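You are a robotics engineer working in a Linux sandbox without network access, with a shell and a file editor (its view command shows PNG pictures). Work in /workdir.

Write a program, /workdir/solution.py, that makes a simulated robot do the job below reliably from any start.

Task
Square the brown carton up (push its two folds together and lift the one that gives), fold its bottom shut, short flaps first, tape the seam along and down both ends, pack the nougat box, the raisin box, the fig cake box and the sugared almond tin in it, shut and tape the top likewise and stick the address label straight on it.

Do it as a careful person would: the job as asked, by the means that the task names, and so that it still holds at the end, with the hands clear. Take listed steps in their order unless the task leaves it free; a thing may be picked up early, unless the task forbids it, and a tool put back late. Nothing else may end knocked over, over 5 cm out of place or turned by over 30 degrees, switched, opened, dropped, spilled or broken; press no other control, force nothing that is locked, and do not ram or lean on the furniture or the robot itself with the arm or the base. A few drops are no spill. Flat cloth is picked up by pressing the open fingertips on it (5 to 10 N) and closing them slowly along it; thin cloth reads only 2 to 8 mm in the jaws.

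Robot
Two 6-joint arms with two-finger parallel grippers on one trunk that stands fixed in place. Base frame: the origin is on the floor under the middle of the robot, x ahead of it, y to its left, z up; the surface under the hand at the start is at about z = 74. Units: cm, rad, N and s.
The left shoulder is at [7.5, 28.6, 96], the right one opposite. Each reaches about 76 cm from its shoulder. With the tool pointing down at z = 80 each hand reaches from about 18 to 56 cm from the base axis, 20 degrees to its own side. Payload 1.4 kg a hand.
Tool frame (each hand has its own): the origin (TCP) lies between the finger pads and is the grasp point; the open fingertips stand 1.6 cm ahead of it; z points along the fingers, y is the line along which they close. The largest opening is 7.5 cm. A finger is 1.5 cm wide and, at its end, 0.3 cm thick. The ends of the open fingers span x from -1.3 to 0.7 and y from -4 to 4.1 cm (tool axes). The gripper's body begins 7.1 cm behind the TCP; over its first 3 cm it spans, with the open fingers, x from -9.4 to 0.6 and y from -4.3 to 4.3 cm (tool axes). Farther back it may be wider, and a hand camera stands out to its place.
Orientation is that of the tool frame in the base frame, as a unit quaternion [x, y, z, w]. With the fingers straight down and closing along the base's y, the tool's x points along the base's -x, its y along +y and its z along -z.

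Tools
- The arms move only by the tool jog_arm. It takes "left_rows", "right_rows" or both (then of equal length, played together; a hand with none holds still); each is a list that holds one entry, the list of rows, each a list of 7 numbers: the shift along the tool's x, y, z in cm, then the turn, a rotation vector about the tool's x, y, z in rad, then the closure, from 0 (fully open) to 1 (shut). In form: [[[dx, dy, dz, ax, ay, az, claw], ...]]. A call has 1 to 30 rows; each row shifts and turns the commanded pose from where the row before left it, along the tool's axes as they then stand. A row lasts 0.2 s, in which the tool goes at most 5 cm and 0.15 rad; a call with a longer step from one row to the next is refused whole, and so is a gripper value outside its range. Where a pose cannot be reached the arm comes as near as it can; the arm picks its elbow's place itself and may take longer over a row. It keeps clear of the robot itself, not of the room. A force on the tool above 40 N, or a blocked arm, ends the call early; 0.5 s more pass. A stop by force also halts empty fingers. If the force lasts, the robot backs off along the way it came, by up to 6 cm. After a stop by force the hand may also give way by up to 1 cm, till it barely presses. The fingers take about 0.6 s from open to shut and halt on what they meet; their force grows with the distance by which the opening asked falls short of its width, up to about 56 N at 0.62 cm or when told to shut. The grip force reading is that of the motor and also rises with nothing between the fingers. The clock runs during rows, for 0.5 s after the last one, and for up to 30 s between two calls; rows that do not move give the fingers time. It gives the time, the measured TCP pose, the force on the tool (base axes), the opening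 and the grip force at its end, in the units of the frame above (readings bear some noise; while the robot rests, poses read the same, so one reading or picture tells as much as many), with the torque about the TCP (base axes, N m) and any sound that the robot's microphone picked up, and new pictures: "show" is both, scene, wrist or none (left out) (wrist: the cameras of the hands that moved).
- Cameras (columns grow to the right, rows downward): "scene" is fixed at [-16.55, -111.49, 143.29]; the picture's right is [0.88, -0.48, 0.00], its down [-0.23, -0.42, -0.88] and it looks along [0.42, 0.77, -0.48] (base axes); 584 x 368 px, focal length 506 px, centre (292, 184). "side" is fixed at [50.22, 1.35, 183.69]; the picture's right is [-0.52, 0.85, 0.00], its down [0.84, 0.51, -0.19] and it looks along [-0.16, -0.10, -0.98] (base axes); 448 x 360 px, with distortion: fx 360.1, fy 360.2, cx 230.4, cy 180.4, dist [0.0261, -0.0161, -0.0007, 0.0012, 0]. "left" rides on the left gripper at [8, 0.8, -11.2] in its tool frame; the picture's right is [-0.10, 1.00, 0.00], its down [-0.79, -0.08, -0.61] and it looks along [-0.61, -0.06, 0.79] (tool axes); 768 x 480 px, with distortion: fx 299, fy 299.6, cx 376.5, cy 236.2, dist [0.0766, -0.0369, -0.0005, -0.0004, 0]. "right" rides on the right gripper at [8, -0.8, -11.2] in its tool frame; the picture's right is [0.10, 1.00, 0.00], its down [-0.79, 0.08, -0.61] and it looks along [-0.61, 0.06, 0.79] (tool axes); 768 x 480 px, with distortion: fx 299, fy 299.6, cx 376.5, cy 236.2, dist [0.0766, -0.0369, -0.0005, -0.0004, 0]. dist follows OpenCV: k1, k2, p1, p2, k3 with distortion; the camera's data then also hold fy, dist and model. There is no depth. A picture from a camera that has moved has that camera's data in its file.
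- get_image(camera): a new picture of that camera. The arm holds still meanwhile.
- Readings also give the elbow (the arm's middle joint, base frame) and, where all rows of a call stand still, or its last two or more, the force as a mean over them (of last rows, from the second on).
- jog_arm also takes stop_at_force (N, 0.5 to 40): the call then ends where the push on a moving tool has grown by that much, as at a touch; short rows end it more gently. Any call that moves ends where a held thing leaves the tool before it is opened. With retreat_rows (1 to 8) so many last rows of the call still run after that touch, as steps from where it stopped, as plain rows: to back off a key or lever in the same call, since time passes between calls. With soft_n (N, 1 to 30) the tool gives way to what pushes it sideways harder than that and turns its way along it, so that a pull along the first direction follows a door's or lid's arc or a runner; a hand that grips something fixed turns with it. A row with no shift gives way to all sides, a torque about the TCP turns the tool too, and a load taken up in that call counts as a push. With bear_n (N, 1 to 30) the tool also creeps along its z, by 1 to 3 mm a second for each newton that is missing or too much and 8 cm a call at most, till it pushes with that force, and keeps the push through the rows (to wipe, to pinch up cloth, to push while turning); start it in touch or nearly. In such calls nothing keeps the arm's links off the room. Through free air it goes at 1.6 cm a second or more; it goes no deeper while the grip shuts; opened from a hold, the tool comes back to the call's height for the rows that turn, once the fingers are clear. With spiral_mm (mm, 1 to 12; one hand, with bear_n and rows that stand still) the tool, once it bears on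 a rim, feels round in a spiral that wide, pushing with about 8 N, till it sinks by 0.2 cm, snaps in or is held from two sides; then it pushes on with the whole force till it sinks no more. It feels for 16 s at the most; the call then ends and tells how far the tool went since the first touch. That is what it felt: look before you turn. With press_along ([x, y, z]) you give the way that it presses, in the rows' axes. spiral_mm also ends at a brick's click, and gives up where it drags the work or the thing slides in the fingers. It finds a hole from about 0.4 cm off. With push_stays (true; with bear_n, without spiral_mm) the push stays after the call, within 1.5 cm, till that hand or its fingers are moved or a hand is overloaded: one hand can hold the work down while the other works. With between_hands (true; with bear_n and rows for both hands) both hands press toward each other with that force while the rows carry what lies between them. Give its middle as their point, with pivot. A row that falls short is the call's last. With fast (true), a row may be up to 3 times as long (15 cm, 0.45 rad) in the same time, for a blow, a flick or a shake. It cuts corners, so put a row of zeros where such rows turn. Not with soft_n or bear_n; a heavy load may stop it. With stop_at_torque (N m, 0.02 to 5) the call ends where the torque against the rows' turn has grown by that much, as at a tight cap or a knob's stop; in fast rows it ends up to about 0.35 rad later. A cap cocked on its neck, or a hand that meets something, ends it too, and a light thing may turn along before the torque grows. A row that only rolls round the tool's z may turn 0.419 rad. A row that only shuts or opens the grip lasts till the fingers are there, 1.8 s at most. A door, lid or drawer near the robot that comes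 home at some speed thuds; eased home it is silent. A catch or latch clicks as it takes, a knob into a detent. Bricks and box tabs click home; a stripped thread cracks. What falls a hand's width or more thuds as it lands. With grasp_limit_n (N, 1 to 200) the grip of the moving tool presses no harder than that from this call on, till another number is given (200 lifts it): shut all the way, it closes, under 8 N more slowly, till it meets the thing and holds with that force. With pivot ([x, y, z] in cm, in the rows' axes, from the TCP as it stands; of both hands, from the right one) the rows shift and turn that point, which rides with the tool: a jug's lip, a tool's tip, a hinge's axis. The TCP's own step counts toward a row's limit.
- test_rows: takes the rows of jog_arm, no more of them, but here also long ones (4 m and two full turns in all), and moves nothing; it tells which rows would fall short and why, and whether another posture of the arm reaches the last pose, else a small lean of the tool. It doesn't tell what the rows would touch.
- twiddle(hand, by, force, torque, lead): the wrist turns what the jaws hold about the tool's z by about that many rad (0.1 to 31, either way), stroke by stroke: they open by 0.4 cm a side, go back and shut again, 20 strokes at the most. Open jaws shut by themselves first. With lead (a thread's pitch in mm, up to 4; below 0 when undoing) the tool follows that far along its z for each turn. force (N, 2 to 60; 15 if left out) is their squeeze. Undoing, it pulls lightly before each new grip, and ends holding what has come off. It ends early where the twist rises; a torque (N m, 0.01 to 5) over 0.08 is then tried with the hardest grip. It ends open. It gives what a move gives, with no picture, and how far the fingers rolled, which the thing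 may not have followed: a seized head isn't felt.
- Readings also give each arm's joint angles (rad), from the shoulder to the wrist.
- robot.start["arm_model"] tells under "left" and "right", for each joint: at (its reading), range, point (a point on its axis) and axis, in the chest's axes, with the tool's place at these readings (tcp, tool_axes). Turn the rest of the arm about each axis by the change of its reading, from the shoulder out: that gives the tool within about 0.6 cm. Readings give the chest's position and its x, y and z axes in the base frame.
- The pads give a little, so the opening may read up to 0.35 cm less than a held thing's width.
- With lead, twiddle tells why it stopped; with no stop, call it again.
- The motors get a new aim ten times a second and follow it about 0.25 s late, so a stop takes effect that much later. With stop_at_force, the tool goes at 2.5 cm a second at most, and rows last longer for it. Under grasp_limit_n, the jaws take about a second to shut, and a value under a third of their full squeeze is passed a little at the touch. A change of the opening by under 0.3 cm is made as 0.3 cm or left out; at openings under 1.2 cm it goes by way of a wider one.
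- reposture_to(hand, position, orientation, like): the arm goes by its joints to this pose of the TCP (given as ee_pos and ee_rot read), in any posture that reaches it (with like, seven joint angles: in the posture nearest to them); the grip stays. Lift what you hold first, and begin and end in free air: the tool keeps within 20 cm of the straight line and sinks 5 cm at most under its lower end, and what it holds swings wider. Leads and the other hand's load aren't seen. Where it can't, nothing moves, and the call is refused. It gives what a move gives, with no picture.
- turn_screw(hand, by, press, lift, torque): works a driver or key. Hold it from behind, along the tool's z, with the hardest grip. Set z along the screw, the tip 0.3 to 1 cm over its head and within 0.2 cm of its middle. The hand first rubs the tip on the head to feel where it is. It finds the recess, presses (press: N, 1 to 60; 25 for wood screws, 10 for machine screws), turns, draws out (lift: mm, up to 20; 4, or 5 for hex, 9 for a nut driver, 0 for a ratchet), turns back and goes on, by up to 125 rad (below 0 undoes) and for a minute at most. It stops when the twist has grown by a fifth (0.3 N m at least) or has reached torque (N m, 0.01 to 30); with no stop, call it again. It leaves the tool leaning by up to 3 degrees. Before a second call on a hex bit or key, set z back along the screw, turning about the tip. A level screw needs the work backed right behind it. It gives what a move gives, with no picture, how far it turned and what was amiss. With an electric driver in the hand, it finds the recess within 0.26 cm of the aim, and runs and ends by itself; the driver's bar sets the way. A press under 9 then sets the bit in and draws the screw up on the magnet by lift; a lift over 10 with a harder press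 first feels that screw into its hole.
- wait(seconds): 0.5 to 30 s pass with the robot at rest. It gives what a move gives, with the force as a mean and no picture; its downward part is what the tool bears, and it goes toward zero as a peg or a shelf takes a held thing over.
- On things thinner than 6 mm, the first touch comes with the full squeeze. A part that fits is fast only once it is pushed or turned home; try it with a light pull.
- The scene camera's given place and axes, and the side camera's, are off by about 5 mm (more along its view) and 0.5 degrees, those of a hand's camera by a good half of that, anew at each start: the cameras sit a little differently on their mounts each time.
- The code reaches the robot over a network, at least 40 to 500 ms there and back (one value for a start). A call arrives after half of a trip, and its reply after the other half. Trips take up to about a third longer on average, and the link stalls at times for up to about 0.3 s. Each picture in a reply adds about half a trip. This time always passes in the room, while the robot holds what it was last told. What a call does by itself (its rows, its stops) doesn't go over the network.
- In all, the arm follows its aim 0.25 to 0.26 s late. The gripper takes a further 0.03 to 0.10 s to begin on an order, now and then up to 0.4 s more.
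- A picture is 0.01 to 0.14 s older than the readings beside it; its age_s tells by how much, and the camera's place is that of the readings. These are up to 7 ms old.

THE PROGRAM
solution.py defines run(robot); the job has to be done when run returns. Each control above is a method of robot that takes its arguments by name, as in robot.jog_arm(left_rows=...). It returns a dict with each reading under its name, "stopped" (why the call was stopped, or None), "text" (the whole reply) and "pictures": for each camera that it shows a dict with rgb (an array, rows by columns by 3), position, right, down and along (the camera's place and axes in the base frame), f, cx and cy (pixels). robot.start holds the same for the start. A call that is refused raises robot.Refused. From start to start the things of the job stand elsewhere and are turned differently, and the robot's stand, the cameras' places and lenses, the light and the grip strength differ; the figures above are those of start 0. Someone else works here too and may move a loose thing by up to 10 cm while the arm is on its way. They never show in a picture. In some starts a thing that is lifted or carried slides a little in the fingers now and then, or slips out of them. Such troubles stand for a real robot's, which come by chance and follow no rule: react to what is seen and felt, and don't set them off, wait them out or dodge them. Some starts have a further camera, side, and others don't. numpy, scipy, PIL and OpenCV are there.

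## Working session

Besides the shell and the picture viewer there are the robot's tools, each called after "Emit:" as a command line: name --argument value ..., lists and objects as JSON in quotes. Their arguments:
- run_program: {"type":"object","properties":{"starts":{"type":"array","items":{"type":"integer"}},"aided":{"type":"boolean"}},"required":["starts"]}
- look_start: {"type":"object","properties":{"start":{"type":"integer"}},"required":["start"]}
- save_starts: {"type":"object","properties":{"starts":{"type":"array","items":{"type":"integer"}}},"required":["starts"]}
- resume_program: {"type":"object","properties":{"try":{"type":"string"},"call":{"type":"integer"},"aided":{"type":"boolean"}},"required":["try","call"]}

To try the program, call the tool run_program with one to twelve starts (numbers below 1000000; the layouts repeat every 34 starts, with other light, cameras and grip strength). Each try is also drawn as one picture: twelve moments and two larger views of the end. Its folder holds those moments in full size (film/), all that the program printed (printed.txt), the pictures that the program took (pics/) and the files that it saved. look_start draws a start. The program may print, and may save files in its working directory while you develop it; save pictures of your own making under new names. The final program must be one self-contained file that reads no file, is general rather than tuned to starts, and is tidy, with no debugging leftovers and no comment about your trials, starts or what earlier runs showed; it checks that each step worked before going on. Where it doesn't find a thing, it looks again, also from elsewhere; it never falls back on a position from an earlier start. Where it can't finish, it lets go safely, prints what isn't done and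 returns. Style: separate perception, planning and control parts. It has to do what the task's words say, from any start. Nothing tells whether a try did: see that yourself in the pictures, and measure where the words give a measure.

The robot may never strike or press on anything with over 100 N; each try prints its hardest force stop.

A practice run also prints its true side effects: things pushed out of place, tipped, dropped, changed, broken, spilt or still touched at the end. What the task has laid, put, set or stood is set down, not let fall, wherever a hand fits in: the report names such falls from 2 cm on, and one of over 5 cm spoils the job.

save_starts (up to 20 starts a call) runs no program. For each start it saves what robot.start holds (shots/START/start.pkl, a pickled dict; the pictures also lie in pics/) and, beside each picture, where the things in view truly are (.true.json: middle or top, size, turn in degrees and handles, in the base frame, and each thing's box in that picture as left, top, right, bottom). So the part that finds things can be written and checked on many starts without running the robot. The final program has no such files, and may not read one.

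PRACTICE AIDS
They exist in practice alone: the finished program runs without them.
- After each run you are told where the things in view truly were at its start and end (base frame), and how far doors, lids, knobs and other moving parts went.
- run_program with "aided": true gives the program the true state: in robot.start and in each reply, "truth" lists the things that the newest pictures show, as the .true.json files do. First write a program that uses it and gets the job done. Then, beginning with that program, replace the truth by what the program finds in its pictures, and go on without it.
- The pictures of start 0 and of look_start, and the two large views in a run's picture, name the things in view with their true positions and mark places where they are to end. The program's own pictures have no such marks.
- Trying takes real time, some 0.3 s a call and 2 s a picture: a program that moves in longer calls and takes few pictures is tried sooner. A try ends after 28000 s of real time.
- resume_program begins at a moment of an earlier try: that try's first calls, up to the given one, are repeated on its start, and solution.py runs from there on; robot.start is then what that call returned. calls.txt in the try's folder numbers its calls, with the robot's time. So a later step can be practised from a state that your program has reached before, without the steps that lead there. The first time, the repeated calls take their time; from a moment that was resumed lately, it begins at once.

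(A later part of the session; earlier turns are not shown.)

```bash
cd /workdir && wc -l src/*.py && cat src/j_skills.py
```

```text
   157 src/a_geometry.py
    98 src/b_arms.py
    78 src/c_shapes.py
   252 src/d_vision.py
   267 src/e_world.py
   142 src/f_room.py
   655 src/g_plans.py
   257 src/h_rig.py
    72 src/i_eyes.py
   517 src/j_skills.py
    61 src/k_job.py
  2556 total


# ======================================================================================================================
# Control: the steps of the job
# ======================================================================================================================
class Skill:
    """Steps that share the rig, the eyes and the schedule."""

    def __init__(self, rig, eyes):
        self.rig, self.eyes, self.world = rig, eyes, rig.world
        self.schedule, self.guesses = None, []

    @property
    def flaps(self):
        return self.world.rest('carton')[1:]

    def insist(self, step, *arguments):
        """Takes a step; after trouble, frees the hands, looks again and takes it anew."""
        for tries_left in (3, 2, 1, 0):
            self.guesses = []
            try:
                return step(*arguments)
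            except Trouble:
                if not tries_left:
                    raise
            lost = self.back_off()
            self.world.expect('carton', spread=1.5)
            self.eyes.seek('carton', self.guesses)
            for name in lost:
                self.eyes.seek(name)

    def back_off(self):
        """Frees the hands from whatever they touch; what they carry stays in them. Gives the things that they have lost."""
        rig, world, lost = self.rig, self.world, []
        for hand, arm in rig.arms.items():
            arm.point = TIP
            with contextlib.suppress(Trouble):
                if not self.eyes.resting(hand):
                    rig.lift(0.5, hand)
                    rig.move(**{hand: ()}, rest=4)
                for name, (_, grip) in [item for item in world.held.items() if item[1][0] == hand and arm.gap < 1]:
                    fallen = rig.at(hand) @ grip.inv()
                    world.expect(name, on_table(*fallen.p[:2], fallen.yaw), 2.5, rest=())
                    arm.carry()
                    lost.append(name)
                if arm.weight:
                    rig.move(**{hand: rig.at(hand).shifted(Z * 7)}, speed=6)
                elif not self.eyes.resting(hand):
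                    if arm.aim.claw == 1 and arm.gap > 0.12:
                        rig.move(**{hand: max(1 - (arm.gap + 2) / FULL_GAP, 0)}, rest=3)
                    rig.move(**{hand: [rig.at(hand).ahead(-4), rig.at(hand).ahead(-6).shifted(Z * 2)]}, speed=6)
        return lost

    def fitted(self, plan):
        """The plan, suited to where its thing now is."""
        plan = copy.copy(plan)
        plan.follow(self.world)
        tune(self.world, [plan])
        return plan

    def approach(self, plan, stance, claw):
        """Brings the hands to stance(), which hangs on the plan; looks from there, and corrects both."""
        for _ in range(3):
            goals = stance()
            self.eyes.rest(*(hand for hand in HANDS if hand not in goals))
            order = sorted(goals, key=lambda hand: -self.rig.apart(hand, goals[hand]))
            if len(order) == 2 and self.rig.apart(order[0], goals[order[0]]) < 2:
                self.eyes.rest(order[1])
            for hand in order:
                self.rig.travel(hand, goals[hand], 1 if self.rig.arms[hand].weight else claw[hand] if isinstance(claw, dict) else claw)
            if not self.eyes.see(plan.thing, *goals):
                self.eyes.seek(plan.thing)
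            plan.follow(self.world)
            if all(norm(self.rig.goal(hand).p - pose.p) < 2 for hand, pose in stance().items()):
                return self.rig.reach(**stance())
        raise Trouble(f'the {plan.thing} does not keep its place')

    def pinch(self, force, *hands):
        self.rig.grip(force, *hands)
        check(all(0.1 < self.rig.gap(hand) < 1.0 for hand in hands), 'a flap is not between the fingers')

    def bring(self, plan, hinge):
        """Draws the open carton to the plan's place, unless it stands well for it."""
        rig = self.rig
        if suits(self.world, plan):
            return
        move = best_of(self.world, Bringing.options(plan.place, self.world.place('carton'), hinge))
        hand = move.hand
        self.approach(move, lambda: {hand: (move.start @ move.grip).ahead(-5)}, 0.3)
        rig.reach(**{hand: move.start @ move.grip})
        self.pinch(30, hand)
        self.world.expect('carton', move.place, 1.0)
        rig.reach(**{hand: move.way() + [move.place @ move.grip]}, speed=7)
        rig.move(**{hand: 0.6}, rest=3)
        rig.move(**{hand: (move.place @ move.grip).ahead(-5)})


class Erecting(Skill):
    """From the flat carton to one that stands with its bottom up, and from there, once that is taped, to one with its top up."""

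    def slide(self):
        rig, world = self.rig, self.world
        for _ in range(7):
            if suits(world, self.schedule.square):
                return
            stroke = Sliding(self.schedule.square.place, start=world.place('carton')).stroke(world)
            check(stroke, 'the flat carton cannot be slid')
            self.approach(stroke, lambda: stroke.pressing(0, 4), 1)
            hands, end = list(stroke.points), stroke.shares[-1]
            rig.reach(**stroke.pressing(0, 2))
            rig.move(**stroke.pressing(0, 0.7, stroke.PRESS), speed=3)
            world.expect('carton', stroke.pose(end), 1.5)
            rig.move(**{hand: [stroke.pressing(share, 0.7, stroke.PRESS)[hand] for share in stroke.shares] for hand in hands}, speed=6)
            rig.track(**stroke.pressing(end, 0.7, stroke.PRESS), tries=2)
            rig.lift(5, *hands)
            check(self.eyes.see('carton', *hands), 'the flat carton is not to be seen')

    def square(self):
        plan = self.fitted(self.schedule.square)
        if plan.opened < 7:
            self.world.expect('carton', rest=())
            self.slide()
            plan = self.fitted(plan)
            self.crack(plan)
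        if abs(plan.opened - 90) > 8:
            self.raise_wall(plan)
        check(abs(self.world.rest('carton')[0]) < 12, 'the carton does not stay square')

    def crack(self, plan):
        """Pins the lower side by the rim of a flap, feels for the right fold and raises it a little."""
        rig, ahead = self.rig, lambda distance: plan.fold.R[:, 0] * distance
        self.approach(plan, lambda: dict(left=plan.rim(-9, 2.5), right=plan.edge(-17.2, 2.5)), dict(left=0, right=1))
        rig.move(left=plan.rim(-8.7, 1.3), right=plan.edge(-16.7, 1.3))
        rig.skim('left', ahead(1), 2.2, 0.62)
        pinned = rig.goal('left').shifted(ahead(0.6) - Z * 0.4)
        rig.move(left=[pinned, Push(pinned, ahead(1) - Z * 11, plan.LOWER_TIP)], speed=2, rest=2)
        met = rig.skim('right', plan.fold.R[:, 1], 3.6, 0.3)
        check(met, 'the fold was not felt')
        lift = partial(plan.lift, felt=(plan.fold.inv() @ met @ plan.RIGHT_TIP)[1:], table=plan.CRACK)
        rig.move(right=lift(0), speed=2.5)
        rig.move(right=[lift(angle) for angle in (5, 12, 25, 32)], speed=4, rest=12)
        rig.move(right=[lift(12, 0), plan.under(13)], speed=6)
        rig.move(left=[pinned.shifted(Z * 0.6), pinned.shifted(ahead(-2.8) + Z), pinned.shifted(ahead(-2.8) + Z * 5)], speed=6)
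        self.world.expect('carton', spread=0.8, rest=[77])
        self.world.belief.loosen('carton', (0, 0, 0, 5))

    def raise_wall(self, plan):
        """Pins the lower side, and bends the walls well past square till they stay square."""
        rig, world = self.rig, self.world
        self.approach(plan, lambda: dict(left=plan.pin(-9, 1.6), right=plan.under(plan.opened)), 1)
        check(plan.opened > 6, 'the flat carton has not opened')
        pinned, first = plan.pin(-5.9, 0.6), max(min(plan.opened, 87) - 9, 5)
        rig.move(left=[plan.pin(-6.3, 1.4), pinned, Push(pinned, Z * -9, plan.LEFT_TIP)], speed=3, rest=2)
        rig.move(right=[plan.lift(angle) for angle in (first, 13, 25, 45, 65, 87) if angle >= first], speed=7)
        self.guesses = [(plan.place, 1.0, lying_carton, [shear]) for shear in (5, 20, 40, 60, 80)]
        for attempt in range(4):
            rig.move(right=[plan.lift(angle) for angle in np.linspace(87, 138, 4)], rest=10)
            rig.move(right=[plan.lift(angle, 0) for angle in (125, 105, 87, 68)], rest=2)
            if attempt:
                check(self.eyes.see('carton', *HANDS, guesses=self.guesses), 'the carton is not to be seen')
                if not 6 < world.rest('carton')[0] < 25:
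                    break
        rig.move(left=[pinned.shifted(Z * 0.6), pinned.ahead(-3).shifted(Z * 0.6), pinned.ahead(-7).shifted(Z)], speed=5)

    def upend(self):
        self.roll_up(self.schedule.upend, BOTTOM_UP)

    def right(self):
        self.roll_up(self.schedule.right, TOP_UP)

    def roll_up(self, plan, hinge):
        """Rolls the lying carton onto its far end by its side flaps, taking a new grip half way."""
        rig, world = self.rig, self.world
        if len(world.rest('carton')) == 5:
            return
        plan = self.fitted(plan)
        self.approach(plan, lambda: plan.rolled(0, False, 0, 3.6), 0.55)
        standing = plan.place, 1.2, partial(standing_carton, hinge), np.zeros(5)
        self.guesses = [(world.place('carton'), 1.5, world.shapes['carton'], world.rest('carton')), standing]
        rig.reach(**plan.rolled(0, False), speed=5)
        self.pinch(10, *HANDS)
        rig.both([plan.rolled(turn, False, 0.8) for turn in range(10, 50, 10)] + [plan.rolled(50, False, 0.3)])
        for hand in HANDS:
            rig.move(**{hand: 0.6}, rest=2)
            rig.reach(**{hand: plan.rolled(50, True, 0.3)[hand]}, speed=8)
            self.pinch(10, hand)
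        rig.both([plan.rolled(turn, True, 1.0) for turn in range(60, 91, 10)] + [plan.rolled(90, True)], rest=2)
        world.expect('carton', *standing)
        rig.move(0.6, 0.6, rest=3)
        rig.both([plan.rolled(90, True, 0, 5)], speed=6)
        check(self.eyes.see('carton', *HANDS), 'the carton does not stand')

    def topple(self):
        """Lifts the upturned carton by its near end, so that it swings round, and lays it on its far wall."""
        rig, world, force = self.rig, self.world, 6.0
        if world.shapes['carton'] is toppled_carton:
            return
        plan = self.fitted(self.schedule.topple)
        self.approach(plan, lambda: plan.taking(0.8, 0, 5), 0)
        lying = plan.place, 1.5, toppled_carton, ()
        self.guesses = [(plan.start, 1.5, world.shapes['carton'], world.rest('carton')), lying]
        rig.reach(**plan.taking(1.0))
        rig.move(**plan.taking(), speed=4)
        rig.move(**plan.taking(0, force), speed=3)
        rig.both([plan.lifting(share, force) for share in np.linspace(0.1, 1, 10)], speed=6, rest=6)
        rig.both([plan.lowering(ahead, z, 0, force) for ahead, z in ((5.5, 1.7), (2.5, 1.0), (0, 0))], speed=3)
        world.expect('carton', *lying)
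        rig.move(**plan.lowering(0, 0, 0.6), speed=3)
        rig.both([plan.lowering(0, 0, 1.2, 0, 2), plan.lowering(0, 0, 1, 0, 6)])
        check(self.eyes.see('carton', *HANDS), 'the carton does not lie on its end wall')


class Closing(Skill):
    """Shuts the upper flaps, short ones first, and tapes the seam."""

    def crease(self, hinge, flap):
        """Bends a short flap in a pinch, so that its crease is no longer stiff."""
        rig = self.rig
        self.bring(self.schedule.tuck[hinge], hinge)
        plan = self.fitted(self.schedule.tuck[hinge])
        self.approach(plan, lambda: dict(left=plan.short_pinch(flap, 0, 5.8)), 0.4)
        if self.flaps[flap] > 18:
            return
        rig.reach(left=plan.short_pinch(flap, 0), speed=8)
        self.pinch(45, 'left')
        self.world.expect('carton', spread=0.8)
        self.world.bent({flap: 28})
        rig.move(left=[plan.short_pinch(flap, angle) for angle in (13, 25, 40, 52)], rest=12)
        rig.move(left=plan.short_pinch(flap, 28))
        rig.move(left=0.6, rest=2)
        rig.move(left=[plan.short_pinch(flap, 28, 3), plan.short_pinch(flap, 20, 7)])

    def fold(self, plan, pair, force, angles, rests):
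        """Pushes two facing flaps in at once; they spring back to about the rests (flap: angle)."""
        rig = self.rig
        self.approach(plan, lambda: pair(22, 0, 4.5, 1), 0.3)
        rig.move(**pair(22), speed=4)
        self.world.expect('carton', spread=0.8)
        self.world.bent(rests)
        for angle in angles:
            check(rig.track(**pair(angle, force), within=0.7) < 2.5, 'the flaps do not give')
        rig.wait(2.5)

    def fold_shorts(self, hinge):
        plan = self.fitted(self.schedule.tuck[hinge])
        self.fold(plan, plan.shorts, 3.1, (38, 55, 75, 98, 122 if hinge == BOTTOM_UP else 110), {0: 74, 2: 74})
        self.rig.both([plan.shorts(75), plan.shorts(45, 0, 0, 2), plan.shorts(0, 0, 4, 2)])
        check(self.eyes.see('carton', *HANDS) and min(self.flaps[::2]) > 50, 'the short flaps are not down')

    def take_long(self, plan, flap, place):
        """Pinches a long flap's end, and by it carries the carton to the place."""
        rig, lead = self.rig, 6 * (flap == 3)
        self.approach(plan, lambda: dict(right=plan.long_pinch(flap, 0, lead).ahead(-6.5)), 0.45)
        rig.reach(right=plan.long_pinch(flap, 0, lead), speed=8)
        rig.move(right=(plan.long_pinch(flap, 3, 2), 1), rest=5, grasp_limit_n=45)
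        check(0.1 < rig.gap('right') < 1.0, 'a long flap is not between the fingers')
        shares = np.linspace(0, 1, 3 + int(plan.place.gap(place)[1] / 0.25))
        way = [plan.at(plan.place.toward(place, share).shifted(Z * 0.3)).long_pinch(flap, 3) for share in shares]
        self.world.expect('carton', place, 0.8)
        rig.reach(right=way + [plan.at(place).long_pinch(flap, 3)], speed=8)
        plan.place = place

    def bend_long(self, plan, flap, *angles):
        for angle in angles:
            self.rig.track(right=Push(plan.long_pinch(flap, angle, 2), -Z), tries=1)

    def leave_long(self, plan, flap):
        rig, sprung = self.rig, plan.long_pinch(flap, 44)
        rig.wait(3)
        rig.move(right=sprung, speed=6)
        rig.move(right=0.65, rest=2)
        rig.move(right=[sprung.ahead(-3.6), sprung.ahead(-4.6).shifted(Z * 1.5)])
        self.world.expect('carton', spread=0.8)
        self.world.bent({flap: 39, 0: 88, 2: 88}, 7)
        check(self.eyes.see('carton', 'right') and self.flaps[flap] > 22, 'a long flap has not stayed in')

    def tuck(self, hinge):
        """Bends the near long flap in while the left fingers hold both short flaps down."""
        rig, plan = self.rig, copy.copy(self.schedule.tuck[hinge])
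        plan.follow(self.world)
        self.take_long(plan, 1, self.schedule.tuck[hinge].place)
        rig.travel('left', plan.hold(2.5, 14, 5, 15), 1)
        rig.reach(left=[plan.hold(2.5, 5, 5, 8), plan.hold(3, -6, 4.5)], speed=8)
        rig.move(left=Push(plan.hold(3.2, -6, -1.2), Z * -2.5), speed=5)
        self.bend_long(plan, 1, 20, 38)
        rig.move(left=[plan.hold(3.2, -6, 2), plan.hold(3, 5, 3, 8), plan.hold(3, 16, 4, 15)])
        self.bend_long(plan, 1, 54, 70)
        self.leave_long(plan, 1)

    def turn_and_bend(self, hinge):
        """Swings the carton lengthwise by its far long flap, and bends that in."""
        plan = copy.copy(self.schedule.seal[hinge])
        plan.follow(self.world)
        self.take_long(plan, 3, self.schedule.seal[hinge].place)
        self.bend_long(plan, 3, 25, 50, 70)
        self.leave_long(plan, 3)

    def fold_longs(self, hinge):
        plan = self.fitted(self.schedule.seal[hinge])
        self.fold(plan, plan.longs, 4.8, (45, 60, 75, 84), {1: 52, 3: 52})
        self.rig.both([plan.longs(70), plan.longs(45, 0, 0, 1), plan.longs(30, 0, 3, 2)])
        check(self.eyes.see('carton', *HANDS) and min(self.flaps[1::2]) > 36, 'the long flaps are not down')


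class Handling(Skill):
    """Takes things up, and sets them down."""

    def take(self, plan, force, width, weight, balls):
        rig, hand = self.rig, plan.hand
        self.world.expect(plan.thing)
        self.approach(plan, lambda: {hand: plan.hover}, 0)
        rig.reach(**{hand: plan.pose.shifted(Z * 2).ahead(-0.7)})
        rig.reach(**{hand: plan.pose}, speed=4)
        rig.grip(force, hand)
        check(abs(rig.gap(hand) - width) < 0.7, f'the {plan.thing} is not between the fingers')
        rig.arms[hand].carry(weight, plan.grip.inv() @ (Z * 2.5), balls)
        self.world.take(plan.thing, hand, plan.grip)
        rig.move(**{hand: plan.pose.shifted(Z * 8)})

    def lower(self, hand, way):
        """Lowers what the hand carries along the way, and stops holding its weight."""
        rig = self.rig
        for pose in way[:-1]:
            rig.move(**{hand: pose}, speed=7)
            check(norm(rig.arms[hand].error) < 2.0, 'something is in the way')
            rig.settle(hand, within=0.3, tries=1)
        rig.move(**{hand: way[-1]}, speed=3)
        rig.arms[hand].carry()
        rig.move(**{hand: ()})

    def set_down(self, plan):
        rig, hand = self.rig, plan.hand
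        pose = plan.place @ self.world.place(plan.thing).inv()
        rig.travel(hand, pose.shifted(Z * 7))
        self.lower(hand, [pose.shifted(Z * z) for z in (2, 0.1)])
        self.world.expect(plan.thing, plan.place, rest=())
        rig.move(**{hand: 0}, rest=3)
        rig.move(**{hand: [pose.shifted(Z * 2).ahead(-0.7), pose.shifted(Z * 3).ahead(-4)]})


class Filling(Handling):
    """Moves the goods out of the way, and later into the carton."""

    def take_goods(self, plan):
        self.take(plan, 16, GOODS[plan.thing][0][1], 1.2, goods_load(plan.thing, plan.grip))

    def any_grip(self, name):
        grips = [goods_grip(name, cos_sin(tilt)[1] + along, tilt) for along in (0, -1.5, 1.5)[:1 if name == TIN else 3]
                 for tilt in (0, 15, -15, 30, 45, 60)]
        return best_of(self.world, Fetching.options(self.world, name, grips))

    def park(self, name):
        world = self.world
        if name not in world.held:
            self.take_goods(self.any_grip(name))
        self.set_down(self.schedule.parking(world, name))

    def clear(self):
        """Parks the goods that are misplaced, those first that are easiest to take."""
        waiting = set(GOODS)
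        while names := [name for name in sorted(waiting) if self.schedule.misplaced(self.world, name)]:
            name = min(names, key=lambda name: self.any_grip(name).lack)
            self.insist(self.park, name)
            waiting.remove(name)

    def pack(self, name):
        rig, world, plan = self.rig, self.world, copy.copy(self.schedule.pack)
        if name not in world.held:
            self.bring(plan, TOP_UP)
            if self.schedule.packing_grip(world, name).lack > 3:
                self.park(name)
            self.take_goods(self.schedule.packing_grip(world, name))
        plan.follow(world)
        world.expect('carton', spread=0.4)
        self.approach(plan, lambda: dict(left=plan.way(name)[0] @ plan.grip(name)), 1)
        way = [foot @ plan.grip(name) for foot in plan.way(name)]
        self.lower('left', way[1:])
        world.remove(name)
        rig.move(left=1 - (GOODS[name][0][1] + 0.9) / FULL_GAP, rest=3)
        rig.move(left=way[-2::-1])


class Taping(Handling):
    """Rolls the tape up the far wall, along the seam and down the near wall, while the left hand holds the carton."""
    home = None

    def roll(self, plan, *way, tries=1):
        """Leads the roller along the way; gives what it lacks of the end, in the carton's axes."""
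        arm = self.rig.arms['right']
        arm.point = plan.grip.inv().p
        if way[1:]:
            self.rig.move(right=[plan.roller(*at) for at in way[:-1]], speed=4)
        self.rig.track(tries, 0.4, 4, right=plan.roller(*way[-1]))
        error, arm.point = arm.error, TIP
        return error @ plan.place.R

    def roll_on_wall(self, plan, *way):
        """The same against an end wall, which may give way: the plan moves along with it."""
        lack = self.roll(plan, *way)[0]
        self.rig.arms['right'].aim.trim -= 0.8 * lack * plan.place.R[:, 0]
        plan.place = plan.place @ Pose(X * -lack)

    def watch(self, plan, *hands):
        """Looks where the shut carton has got to."""
        self.world.expect('carton', plan.place, 0.8, rest=(self.world.rest('carton')[0], 90, 88, 90, 88))
        if self.eyes.see('carton', *hands):
            plan.follow(self.world)

    def tape(self, hinge):
        rig, world, plan = self.rig, self.world, self.fitted(self.schedule.seal[hinge])
        if 'gun' not in world.held:
            fetch = Fetching(world.place('gun'), thing='gun', hand='right', grip=GUN_ROLLER @ plan.grip)
            self.take(fetch, 200, HANDLE_WIDTH, 4.0, plan.gun_load())
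            self.home = self.home or fetch
        world.expect('carton', spread=0.4)
        self.approach(plan, lambda: dict(left=plan.weigh(7), right=plan.roller(plan.END + 1.8, 3, 36)), 0.2)
        for z, force in ((3.6, 1), (2, 7), (0.2, 12)):
            error = rig.track(2, left=plan.weigh(z, force))
        check(error < 1.5, 'the long flaps do not lie flat')
        rig.heard, felt = '', copy.copy(plan)
        self.lay_far_leg(felt)
        self.lay_far_half(plan, felt)
        self.lay_near_half(felt)
        self.lay_near_leg(felt, plan.pushed.place)
        world.expect('carton', spread=1.0)
        views = self.eyes.see('carton', 'left')
        check(views and min(self.flaps[1::2]) > 75, 'the tape does not hold the flaps')

    def lay_far_leg(self, plan):
        end, r, leg = plan.END, plan.ROLLER, plan.LEG
        self.roll(plan, (end + 1.8, 1, 30), (end + 1.8, -leg, 21), tries=2)
        self.roll(plan, (end + 0.9, -leg, 19), tries=2)
        for z, slope in ((-leg, 19), (-3.3, 22), (-0.6, 28)):
            self.roll_on_wall(plan, (end, z, slope, -3))
        self.watch(plan, *HANDS)
        self.roll(plan, (end - 0.2 * r, 0.8 * r, 32, -1), (end - r - 0.8, r + 0.3, 33), tries=2)

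    def lay_seam(self, plan, *stops):
        for x, slope, press in stops:
            lack = self.roll(plan, (x, plan.ROLLER, slope, 0, press))
            check(abs(lack[1]) < 2.2 and lack[2] < 1.8, 'the roller has left the seam')

    def lay_far_half(self, held, plan):
        """Rolls up to the left hand, which then lets go and looks where the carton is."""
        edge, stop = plan.END - plan.ROLLER, (plan.place.inv() @ held.place).p[0] + held.HALFWAY
        self.lay_seam(plan, (edge - 2.2, 32, 3), ((edge + stop) / 2 - 1, 28, 6), (stop, 24, 6))
        check('rip' in self.rig.heard, 'the tape does not run')
        self.rig.move(left=held.release())
        self.watch(plan, *HANDS)

    def lay_near_half(self, plan):
        end, r = plan.END, plan.ROLLER
        self.lay_seam(plan, (-2.5, 33, 6), (-7, 41, 6), (r + 0.5 - end, 44, 5))
        check('snap' not in self.rig.heard, 'the tape has parted')
        self.roll(plan, (0.3 * r - end, 0.7 * r, 45, 0, 2), (-end - 0.3, 0, 46, 0, 1), (-end - 0.2, -1.7, 46, 0, 1), tries=3)
        self.roll(plan, (-end, -1.8, 46, 2, 1), (2.5 - end, -2.4, 51, 3, 1))

    def lay_near_leg(self, plan, goal):
        """Pushes the carton on, to where the gun has room at its near wall, rolls down that and cuts the tape."""
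        rig, world, end, leg = self.rig, self.world, plan.END, plan.LEG - 0.2
        plan.place = plan.place @ Pose(X * (plan.place.inv() @ goal.p)[0])
        self.roll(plan, (-end, -2.4, 55, 1.5, 1), tries=2)
        world.expect('carton', plan.place)
        rig.travel('left', plan.side_hold(4), 1)
        self.watch(plan, 'left')
        rig.reach(left=plan.side_hold(2.5))
        rig.move(left=plan.side_hold(0.2, 12), speed=4)
        for z in (-2.4, -3.9, -leg):
            self.roll_on_wall(plan, (-end, z, 55, 3.5, 1))
        for slope in (43, 36, 30):
            if 'snap' not in rig.heard:
                self.roll(plan, (-end, -leg, slope, 3))
        self.roll(plan, (-end - 3.8, -leg, 35), (-end - 3.8, 2, 35))
        world.expect('carton', plan.place)
        rig.move(left=[plan.side_hold(1), plan.side_hold(3).ahead(-10)])

    def put_back(self):
        if 'gun' in self.world.held:
            self.set_down(self.home)


class Sticking(Skill):
    """Takes the label off its feeder and sticks it on the lid."""

    def peel(self):
        rig, world = self.rig, self.world
        plan = self.fitted(Peeling())
        world.expect('feeder')
        self.approach(plan, lambda: dict(left=plan.pinch(5.5, 1)), 0.6)
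        rig.reach(left=plan.pinch(2.6, 0.2), speed=5)
        rig.reach(left=plan.pinch(), speed=4)
        rig.grip(40, 'left')
        rig.move(left=plan.way(), speed=4)
        patch = np.array([(x, y, FEEDER_HEIGHT + 0.05) for x in np.arange(-1, 4.5) for y in np.arange(-2.5, 3)])
        check((world.colour(self.eyes.views('left'), 'white', plan.place @ patch) or 0) < 0.3, 'the label is still on the feeder')
        rig.arms['left'].carry(0.02, TIP, np.array([(0, 0, 4, 4.0), (0, 0, 8, 4.0)]))

    def stick(self):
        rig, world = self.rig, self.world
        plan = self.fitted(Labelling())
        world.expect('carton', spread=0.4)
        self.approach(plan, lambda: dict(left=plan.lay(-2.6, 9), right=plan.sweep(4, 4, 0, 9)), 1)
        rig.reach(left=[plan.lay(x, z) for x, z in ((-2.6, 6.2), (-3.5, 4), (-4.1, 2), (-4.3, 0.9))], speed=3)
        rig.reach(right=[plan.sweep(3.5, 2.5), plan.sweep(3.5, 0.8)])
        rig.move(right=[plan.sweep(3.5, 0), plan.sweep(3.5, 0, 5)], speed=3, rest=2)
        rig.move(right=plan.sweep(1, 0, 5), speed=3)
        rig.arms['left'].carry()
        rig.move(left=(plan.lay(-4.3, 1.3), 0.85), rest=4)
        rig.move(left=[plan.lay(-7.4, 1.3), plan.lay(-9.9, 3.5)], speed=3)
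        self.eyes.rest('left')
        rig.move(right=plan.sweep(-5, 0, 5), speed=3)
        rig.lift(6, 'right')
        spot = plan.place @ plan.SPOT
        world.put('label', partial(label_blocks, spot.p[2] - TABLE + 0.1), (*spot.p[:2], spot.yaw), (1.5, 1.0, 4.0))
        views = self.eyes.views(*HANDS)
        check(world.update(views, 'label') and world.update(views, 'carton'), 'the label is not on the lid')
        check(abs(wrap(world.place('label').yaw - world.place('carton').yaw)) < 8, 'the label is askew')
```

View /workdir/view/a.png

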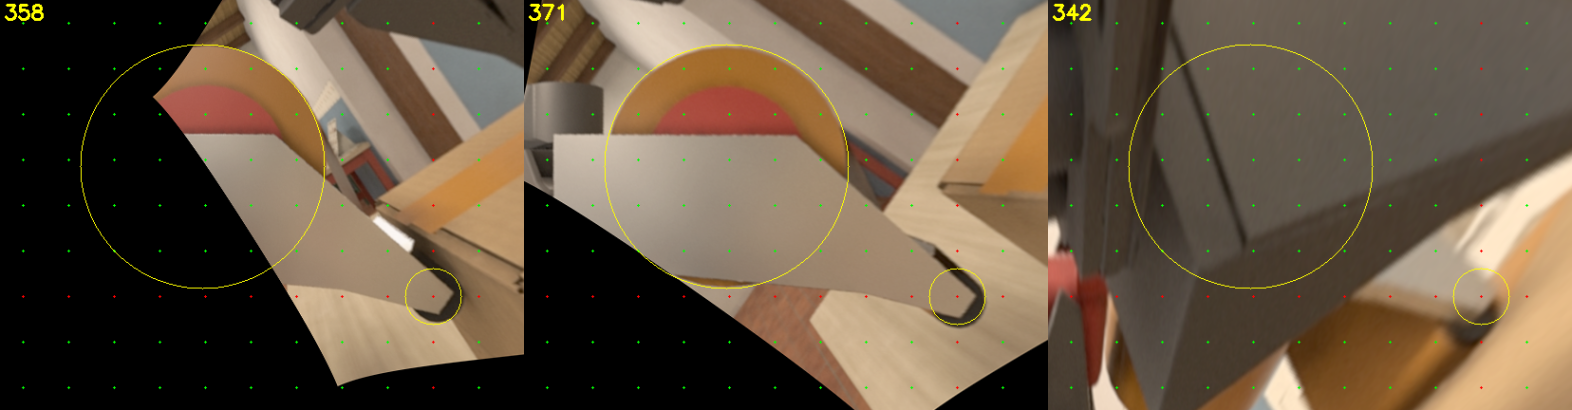

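```bash
cd /workdir && cat src/c_shapes.py && sed -n '/^class Sealing/,/^class Toppling/p' src/g_plans.py && sed -n '1,/^class Sliding/p' src/g_plans.py
```

```text
# ======================================================================================================================
# The things' shapes
# ======================================================================================================================
LENGTH, WIDTH, HEIGHT, FLAP, BOARD = 22.0, 15.0, 9.6, 7.5, 0.35
HINGE_DROP = 0.4
TIN = 'sugared almond tin'
GOODS = {'nougat box': ((13.0, 5.2, 2.4), 'red'), 'fig cake box': ((8.0, 5.0, 3.0), 'green'),
         'raisin box': ((8.5, 5.0, 3.6), 'purple'), TIN: ((5.2, 5.2, 5.8), 'tin')}
LABEL, FEEDER_HEIGHT = (11.4, 7.6), 7.5
BOTTOM_UP, TOP_UP = 17.15, 9.95
LONG_WALL, SHORT_WALL = (WIDTH + BOARD) / 2, (LENGTH + BOARD) / 2
GUN_ROLLER, HANDLE_Y, HANDLE_WIDTH = Pose((10.1, -5.7, 2.9)), 3.05, 2.2


def carton_blocks(middle, shear=0.0, upper=(0, 0, 0, 0), lower=(0, 0, 0, 0)):
    """Walls and flaps about the carton's middle (x along it); flaps at +x, +y, -x and -y, their angles inward."""
    c, s = cos_sin(shear)
    blocks = []
    for i in range(4):
        long = i % 2
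        spine = Pose(vec(-s, c, 0) * WIDTH / 2, rot(Z, 90)) if long else Pose(X * LENGTH / 2, rot(Z, shear))
        wall = middle.spun(180 * (i // 2)) @ spine @ Pose(X * BOARD / 2)
        span, height = (LENGTH, HEIGHT) if long else (WIDTH, HEIGHT - 2 * HINGE_DROP)
        blocks.append(Block(wall, (BOARD, span, height), 'brown'))
        for side, angles in ((1, upper), (-1, lower)):
            hinge = wall @ Pose(Z * side * height / 2, rot(Y, -side * angles[i]))
            blocks.append(Block(hinge @ Pose(Z * side * FLAP / 2), (BOARD, span - (0 if long else 1.0), FLAP), 'brown'))
    return blocks


def lying_carton(place, shear=88.0):
    """The carton on a long wall, x along its folds; the place is the middle of the flat one."""
    c, s = cos_sin(shear)
    return carton_blocks(place @ Pose((0, (WIDTH - WIDTH * s) / 2, BOARD + WIDTH * c / 2), np.array([Z, X, Y])), shear)


def standing_carton(hinge, place, shear, *flaps):
    """The carton with its upper flaps' hinges at that height: on its open top flaps, or on its shut bottom."""
    return carton_blocks(place @ Pose(Z * (hinge - HEIGHT / 2)), shear, flaps, [90 * (hinge == TOP_UP)] * 4)


def toppled_carton(place):
    """The carton on a short wall, with its shut bottom toward +x."""
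    return carton_blocks(place @ Pose(Z * (SHORT_WALL + BOARD / 2), rot(Y, -90)), lower=[90] * 4)


def goods_blocks(name, foot):
    size, paint = GOODS[name]
    return [Block(foot @ Pose(Z * size[2] / 2), size, paint, DRUM if paint == 'tin' else BOX)]


def label_blocks(height, foot):
    return [Block(foot @ Pose(Z * height), (*LABEL, 0.02), 'white')]


def feeder_blocks(foot):
    """The feeder with its label, from the table under the label's middle; the label comes out along -x."""
    return [*label_blocks(FEEDER_HEIGHT, foot), Block(foot @ Pose((2.95, 0, 3.8)), (10.9, 11.7, 7.1), 'dark')]


def gun_blocks(foot):
    """The tape gun, from the table under its reel: x from the handle to the roller, y to the blade's side."""
    reel, roller = foot @ Pose(Z * GUN_ROLLER.p[2]), foot @ GUN_ROLLER
    return [Block(reel, (10.4, 10.4, 4.8), 'reel', DRUM), Block(reel @ Pose(Z * 2.5), (7.15, 7.15, 0.3), 'red', DRUM),
            Block(roller @ Pose((-22.4, HANDLE_Y, 0)), (12.8, 1.95, 2.75), 'red'), Block(roller @ Pose((-0.6, 0.8, 0)), (3.6, 4.2, 5.4))]


def table_blocks(corner):
    """The table's top from its near left corner on, with covers on its far and right sides, which are not looked for."""
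    return [Block(corner @ Pose((22, -52, -0.2)), (44, 104, 0.4), 'wood'),
            Block(corner @ Pose((44, -52, -0.2)), (2, 106, 0.9)), Block(corner @ Pose((22, -104, -0.2)), (46, 2, 0.9))]


def poster_blocks(foot):
    """The instruction board, from the middle of its lower edge."""
    return [Block(foot @ Pose(R=rot(Y, -60.8)) @ Pose((15.1, 0, -0.1)), (30.2, 42.3, 0.3), 'paper')]
class Sealing(Folding):
    """With the carton lengthwise: the second long flap is bent, both are folded and held, and the tape is rolled on."""
    FREE = dict(lean=(20, 6), weigh_tilt=(48, 3), weigh_x=(-7.5, 0.8), grip_tilt=(30, 6), grip_along=(-18.6, 1.0), shift=(7, 3),
                side_yaw=(-50, 10))
    ROLLER, LEG, HALFWAY = 1.25, 5.6, 2.0
    END = SHORT_WALL + BOARD / 2 + ROLLER
    GUN_BALLS = np.array([(0, 0, 1.5, 1.7), (0, 0, -1.5, 1.7), (-4, 2, 0, 3.5), (-10.1, 5.7, 0, 6.2), (-20, 3, 0, 2), (-26.5, 3, 0, 2.3)])
    held = None

    @property
    def grip(self):
        return self.held or gun_grip(self.grip_tilt, self.grip_along)

    def follow(self, world):
        super().follow(world)
        self.held = (world.place('gun') @ GUN_ROLLER).inv() if 'gun' in world.held else None

    @property
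    def pushed(self):
        return self.at(self.place @ Pose(X * self.shift))

    def longs(self, angle, force=0.0, out=0.0, up=0.0):
        orientations = [rot(Y, -self.lean) @ down(-90 * side, 47) for side in (1, -1)]
        return self.pair(self.place, LONG_WALL, self.hinge, -2, orientations, angle, force, out, up)

    def weigh(self, z, force=0.0, back=0.0, aside=0.0):
        """The left hand's open jaws astride the seam, near its near end."""
        pose = self.place @ tip_at((self.weigh_x - back, aside, self.hinge + z), down(0, self.weigh_tilt), EDGE)
        return Push(pose, -Z * force, EDGE)

    def release(self):
        return [self.weigh(1), self.weigh(2.5, 0, 2.5), self.weigh(4, 0, 3, 13)]

    def side_hold(self, z, force=0.0):
        return Push(self.place @ tip_at((-5, 5.8, self.hinge + z), down(self.side_yaw, 48), EDGE), -Z * force, EDGE)

    def roller(self, x, z, slope, ahead=0.0, press=0.0):
        """The right hand with the gun's roller over the seam, z above the lid, and the handle so far from upright."""
        c, s = cos_sin(slope)
        frame = Pose((x, 0, self.hinge + 0.2 + z), np.column_stack([(s, 0, -c), (c, 0, s), -Y]))
        return Push(self.place @ frame @ self.grip, self.place.R @ vec(ahead, 0, -press), self.grip.inv().p)

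    def gun_load(self):
        return np.c_[self.grip.inv() @ self.GUN_BALLS[:, :3], self.GUN_BALLS[:, 3]]

    def stances(self):
        end, pushed, weigh = self.END, self.pushed, self.weigh(0.2, 12)
        hold, slid, halfway = pushed.side_hold(0.2, 12), self.at(self.place @ Pose(X * -1.2)), self.roller(self.HALFWAY, self.ROLLER, 24, 0, 6)
        return [dict(right=self.long_pinch(3, 0)), dict(right=self.long_pinch(3, 70, 2)), self.longs(22, 0, 4.5, 1), self.longs(60, 4.8),
                self.longs(84, 4.8), dict(left=self.weigh(7)), dict(left=weigh, right=self.roller(end + 1.8, -self.LEG, 21)),
                dict(left=weigh, right=self.roller(end, -self.LEG, 19, -3.5)), dict(left=weigh, right=self.roller(end - 2.7, self.ROLLER, 33, 0, 4)),
                *(dict(left=pose, right=halfway) for pose in (weigh, *self.release()[:2])),
                dict(left=self.release()[2], right=slid.roller(1.7 - end, self.ROLLER, 44, 0, 5)),
                dict(right=slid.roller(-end, -1.8, 46, 2, 1)), dict(left=hold, right=pushed.roller(-end, -2.4, 55, 4, 1)),
                dict(left=hold, right=pushed.roller(-end, -self.LEG, 55, 4, 1)), dict(left=hold, right=pushed.roller(-end - 3.8, -self.LEG, 35)),
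                *self.sequel(pushed.place @ Pose(X * 1.0)).first_stances()]

    def footprints(self):
        return [footprint(self.place), footprint(self.pushed.place @ Pose(X * 1.5))]

    def obstacles(self, world):
        return world.blocks('carton', 'gun', *GOODS)

    def wants(self, world):
        camera = GUN_ROLLER @ self.grip @ hand_balls(0)[-1, :3]
        return np.r_[super().wants(world), shortfall(camera[2], 3.6, 0.3)]


class Toppling(Plan):


# ======================================================================================================================
# Planning: the stances of each step, and where on the table they have room
# ======================================================================================================================
EDGE = vec(0.5, 0, 1.6)


def footprint(place, length=LENGTH + 2 * BOARD, width=WIDTH + 2 * BOARD):
    """The room over a rectangle on the table."""
    return Block(place, (length, width, 200))


def rim(blocks):
    """Points along the blocks' edges."""
    t = np.linspace(0, 1, 6)[:, None, None]
    return np.vstack([b.pose @ ((b.form[2][:, 0] * t + b.form[2][:, 1] * (1 - t)) * b.half).reshape(-1, 3) for b in blocks])


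def shortfall(have, need, scale):
    return np.maximum(need - np.ravel(have), 0) / scale


class Plan:
    """A step at a place of the carton (x along it). FREE: the numbers that it may choose, with usual value and leeway."""
    FREE = {}
    OPENING, SPARE, OVERHANG = 3.0, 2.4, 0.0
    thing, lack = 'carton', 0.0

    def __init__(self, place=None, **given):
        self.place = place
        vars(self).update({name: usual for name, (usual, _) in self.FREE.items()}, **given)

    def at(self, place):
        moved = copy.copy(self)
        moved.place = place
        return moved

    def follow(self, world):
        """Takes over where the thing is now believed to be."""
        self.place = world.place(self.thing)

    def stances(self):
        """Key stances, each a pose or push for one hand or both."""
        return []

    def footprints(self):
        """The room that the carton takes up in this step."""
        return [footprint(self.place)]

    def own(self, hand):
        return hand_balls(self.OPENING)

    def obstacles(self, world):
        return world.blocks('carton', *GOODS)

    def wants(self, world):
        """What the stances lack in reach and room; 1 is a slight lack, 4 is none left."""
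        stances, blocks, wants, led = self.stances(), self.obstacles(world), [], {}
        for hand in HANDS:
            poses = {i: stance[hand] for i, stance in enumerate(stances) if hand in stance}
            if poses:
                room = Room(world, hand, self.own(hand), blocks)
                q, margins = map(np.array, zip(*map(room.posture, poses.values())))
                led[hand] = dict(zip(poses, q + [strain(hand, pose) for pose in poses.values()]))
                centres, radii = room.balls(q)
                wants += [shortfall(margins, 0.16, 0.04), shortfall(room.trunk_gaps(np.array(list(led[hand].values()))), 1.5, 0.5),
                          shortfall((distances(blocks, centres).min(-1) - radii).min(1), self.SPARE, self.SPARE / 4),
                          shortfall((centres[..., 2] - TABLE - radii)[:, 19:].min(1), 1.2, 0.3)]
        pairs = [i for i, stance in enumerate(stances) if len(stance) == 2]
        if pairs:
            wants.append(shortfall(arms_apart(*(np.array([led[hand][i] for i in pairs]) for hand in HANDS)), 3.2, 0.6))
        return np.concatenate(wants + [self.crowding(world)])

    def crowding(self, world):
        """What the carton lacks in room among the things and within the table's edges."""
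        low = rim(world.blocks('carton', *GOODS))
        low = low[low[:, 2] < TABLE + 9]
        return shortfall([(block.distance(low).min() - 2.4, world.spare(rim([block])).min() + self.OVERHANG) for block in self.footprints()], 0, 0.6)

    def taken(self, world):
        """Balls (x, y, z, radius) that the arms take up in this step."""
        balls = []
        for hand, pose in (item for stance in self.stances() for item in stance.items()):
            room = Room(world, hand, self.own(hand))
            centres, radii = room.balls(room.posture(pose)[0])
            balls.append(np.c_[centres[0], radii])
        return np.vstack(balls)


def tune(world, plans, leeway=()):
    """Sets the plans' free numbers and, given a leeway, their common place (x, y, yaw); gives the worst lack left."""
    free = [(plan, name, *values) for plan in plans for name, values in plan.FREE.items()]
    first, moves = plans[0].place, len(leeway)
    place_of = lambda steps: on_table(*(vec(*first.p[:2], first.yaw) + steps * leeway))

    def residuals(steps):
        for (plan, name, usual, spread), step in zip(free, steps[moves:]):
            setattr(plan, name, usual + spread * step)
        for plan in plans if moves else ():
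            plan.place = place_of(steps[:3])
        return np.concatenate([steps] + [plan.wants(world) for plan in plans])

    starts = np.zeros((1, moves + len(free)))
    if moves and residuals(starts[0]).max() > 2:
        grid = np.array([(x, y, turn) for x in np.arange(-1.2, 1.3, 0.4) for y in np.arange(-2.8, 2.9, 0.35) for turn in (-2, -1, 0, 1)])
        crowded = np.array([max(plan.at(place_of(at)).crowding(world).max() for plan in plans) for at in grid])
        grid = grid[crowded < crowded.min() + 3]
        starts = np.pad(grid[np.random.default_rng(0).permutation(len(grid))[:80]], ((0, 0), (0, len(free))))
        starts = starts[np.argsort([norm(residuals(steps)) for steps in starts])]
    found = []
    while len(starts) and len(found) < 5:
        steps = starts[0]
        starts = starts[norm(starts - steps) > 1.1]
        if len(steps):
            steps = optimize.least_squares(residuals, steps, bounds=(-3, 3), ftol=1e-2, xtol=1e-2, max_nfev=25).x
        found.append(steps)
        if residuals(steps)[len(steps):].max() < 0.8:
            break
    steps = min(found, key=lambda steps: norm(residuals(steps)))
    plans[0].lack = residuals(steps)[len(steps):].max()
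    return plans[0].lack


def best_of(world, plans):
    """The first of the plans that lacks next to nothing, else the one that lacks least."""
    tried = []
    for plan in plans:
        plan.lack = plan.wants(world).max()
        if plan.lack < 0.3:
            return plan
        tried.append(plan)
    return min(tried, key=lambda plan: plan.lack)


def suits(world, plan):
    """Whether the carton stands about as well for the plan where it is as at the plan's place."""
    place = world.place('carton')
    return (place.gap(plan.place) < vec(0.8, 0.05)).all() or tune(world, [plan.at(place)]) < max(1.5, plan.lack + 0.6)


class Sliding(Plan):
```

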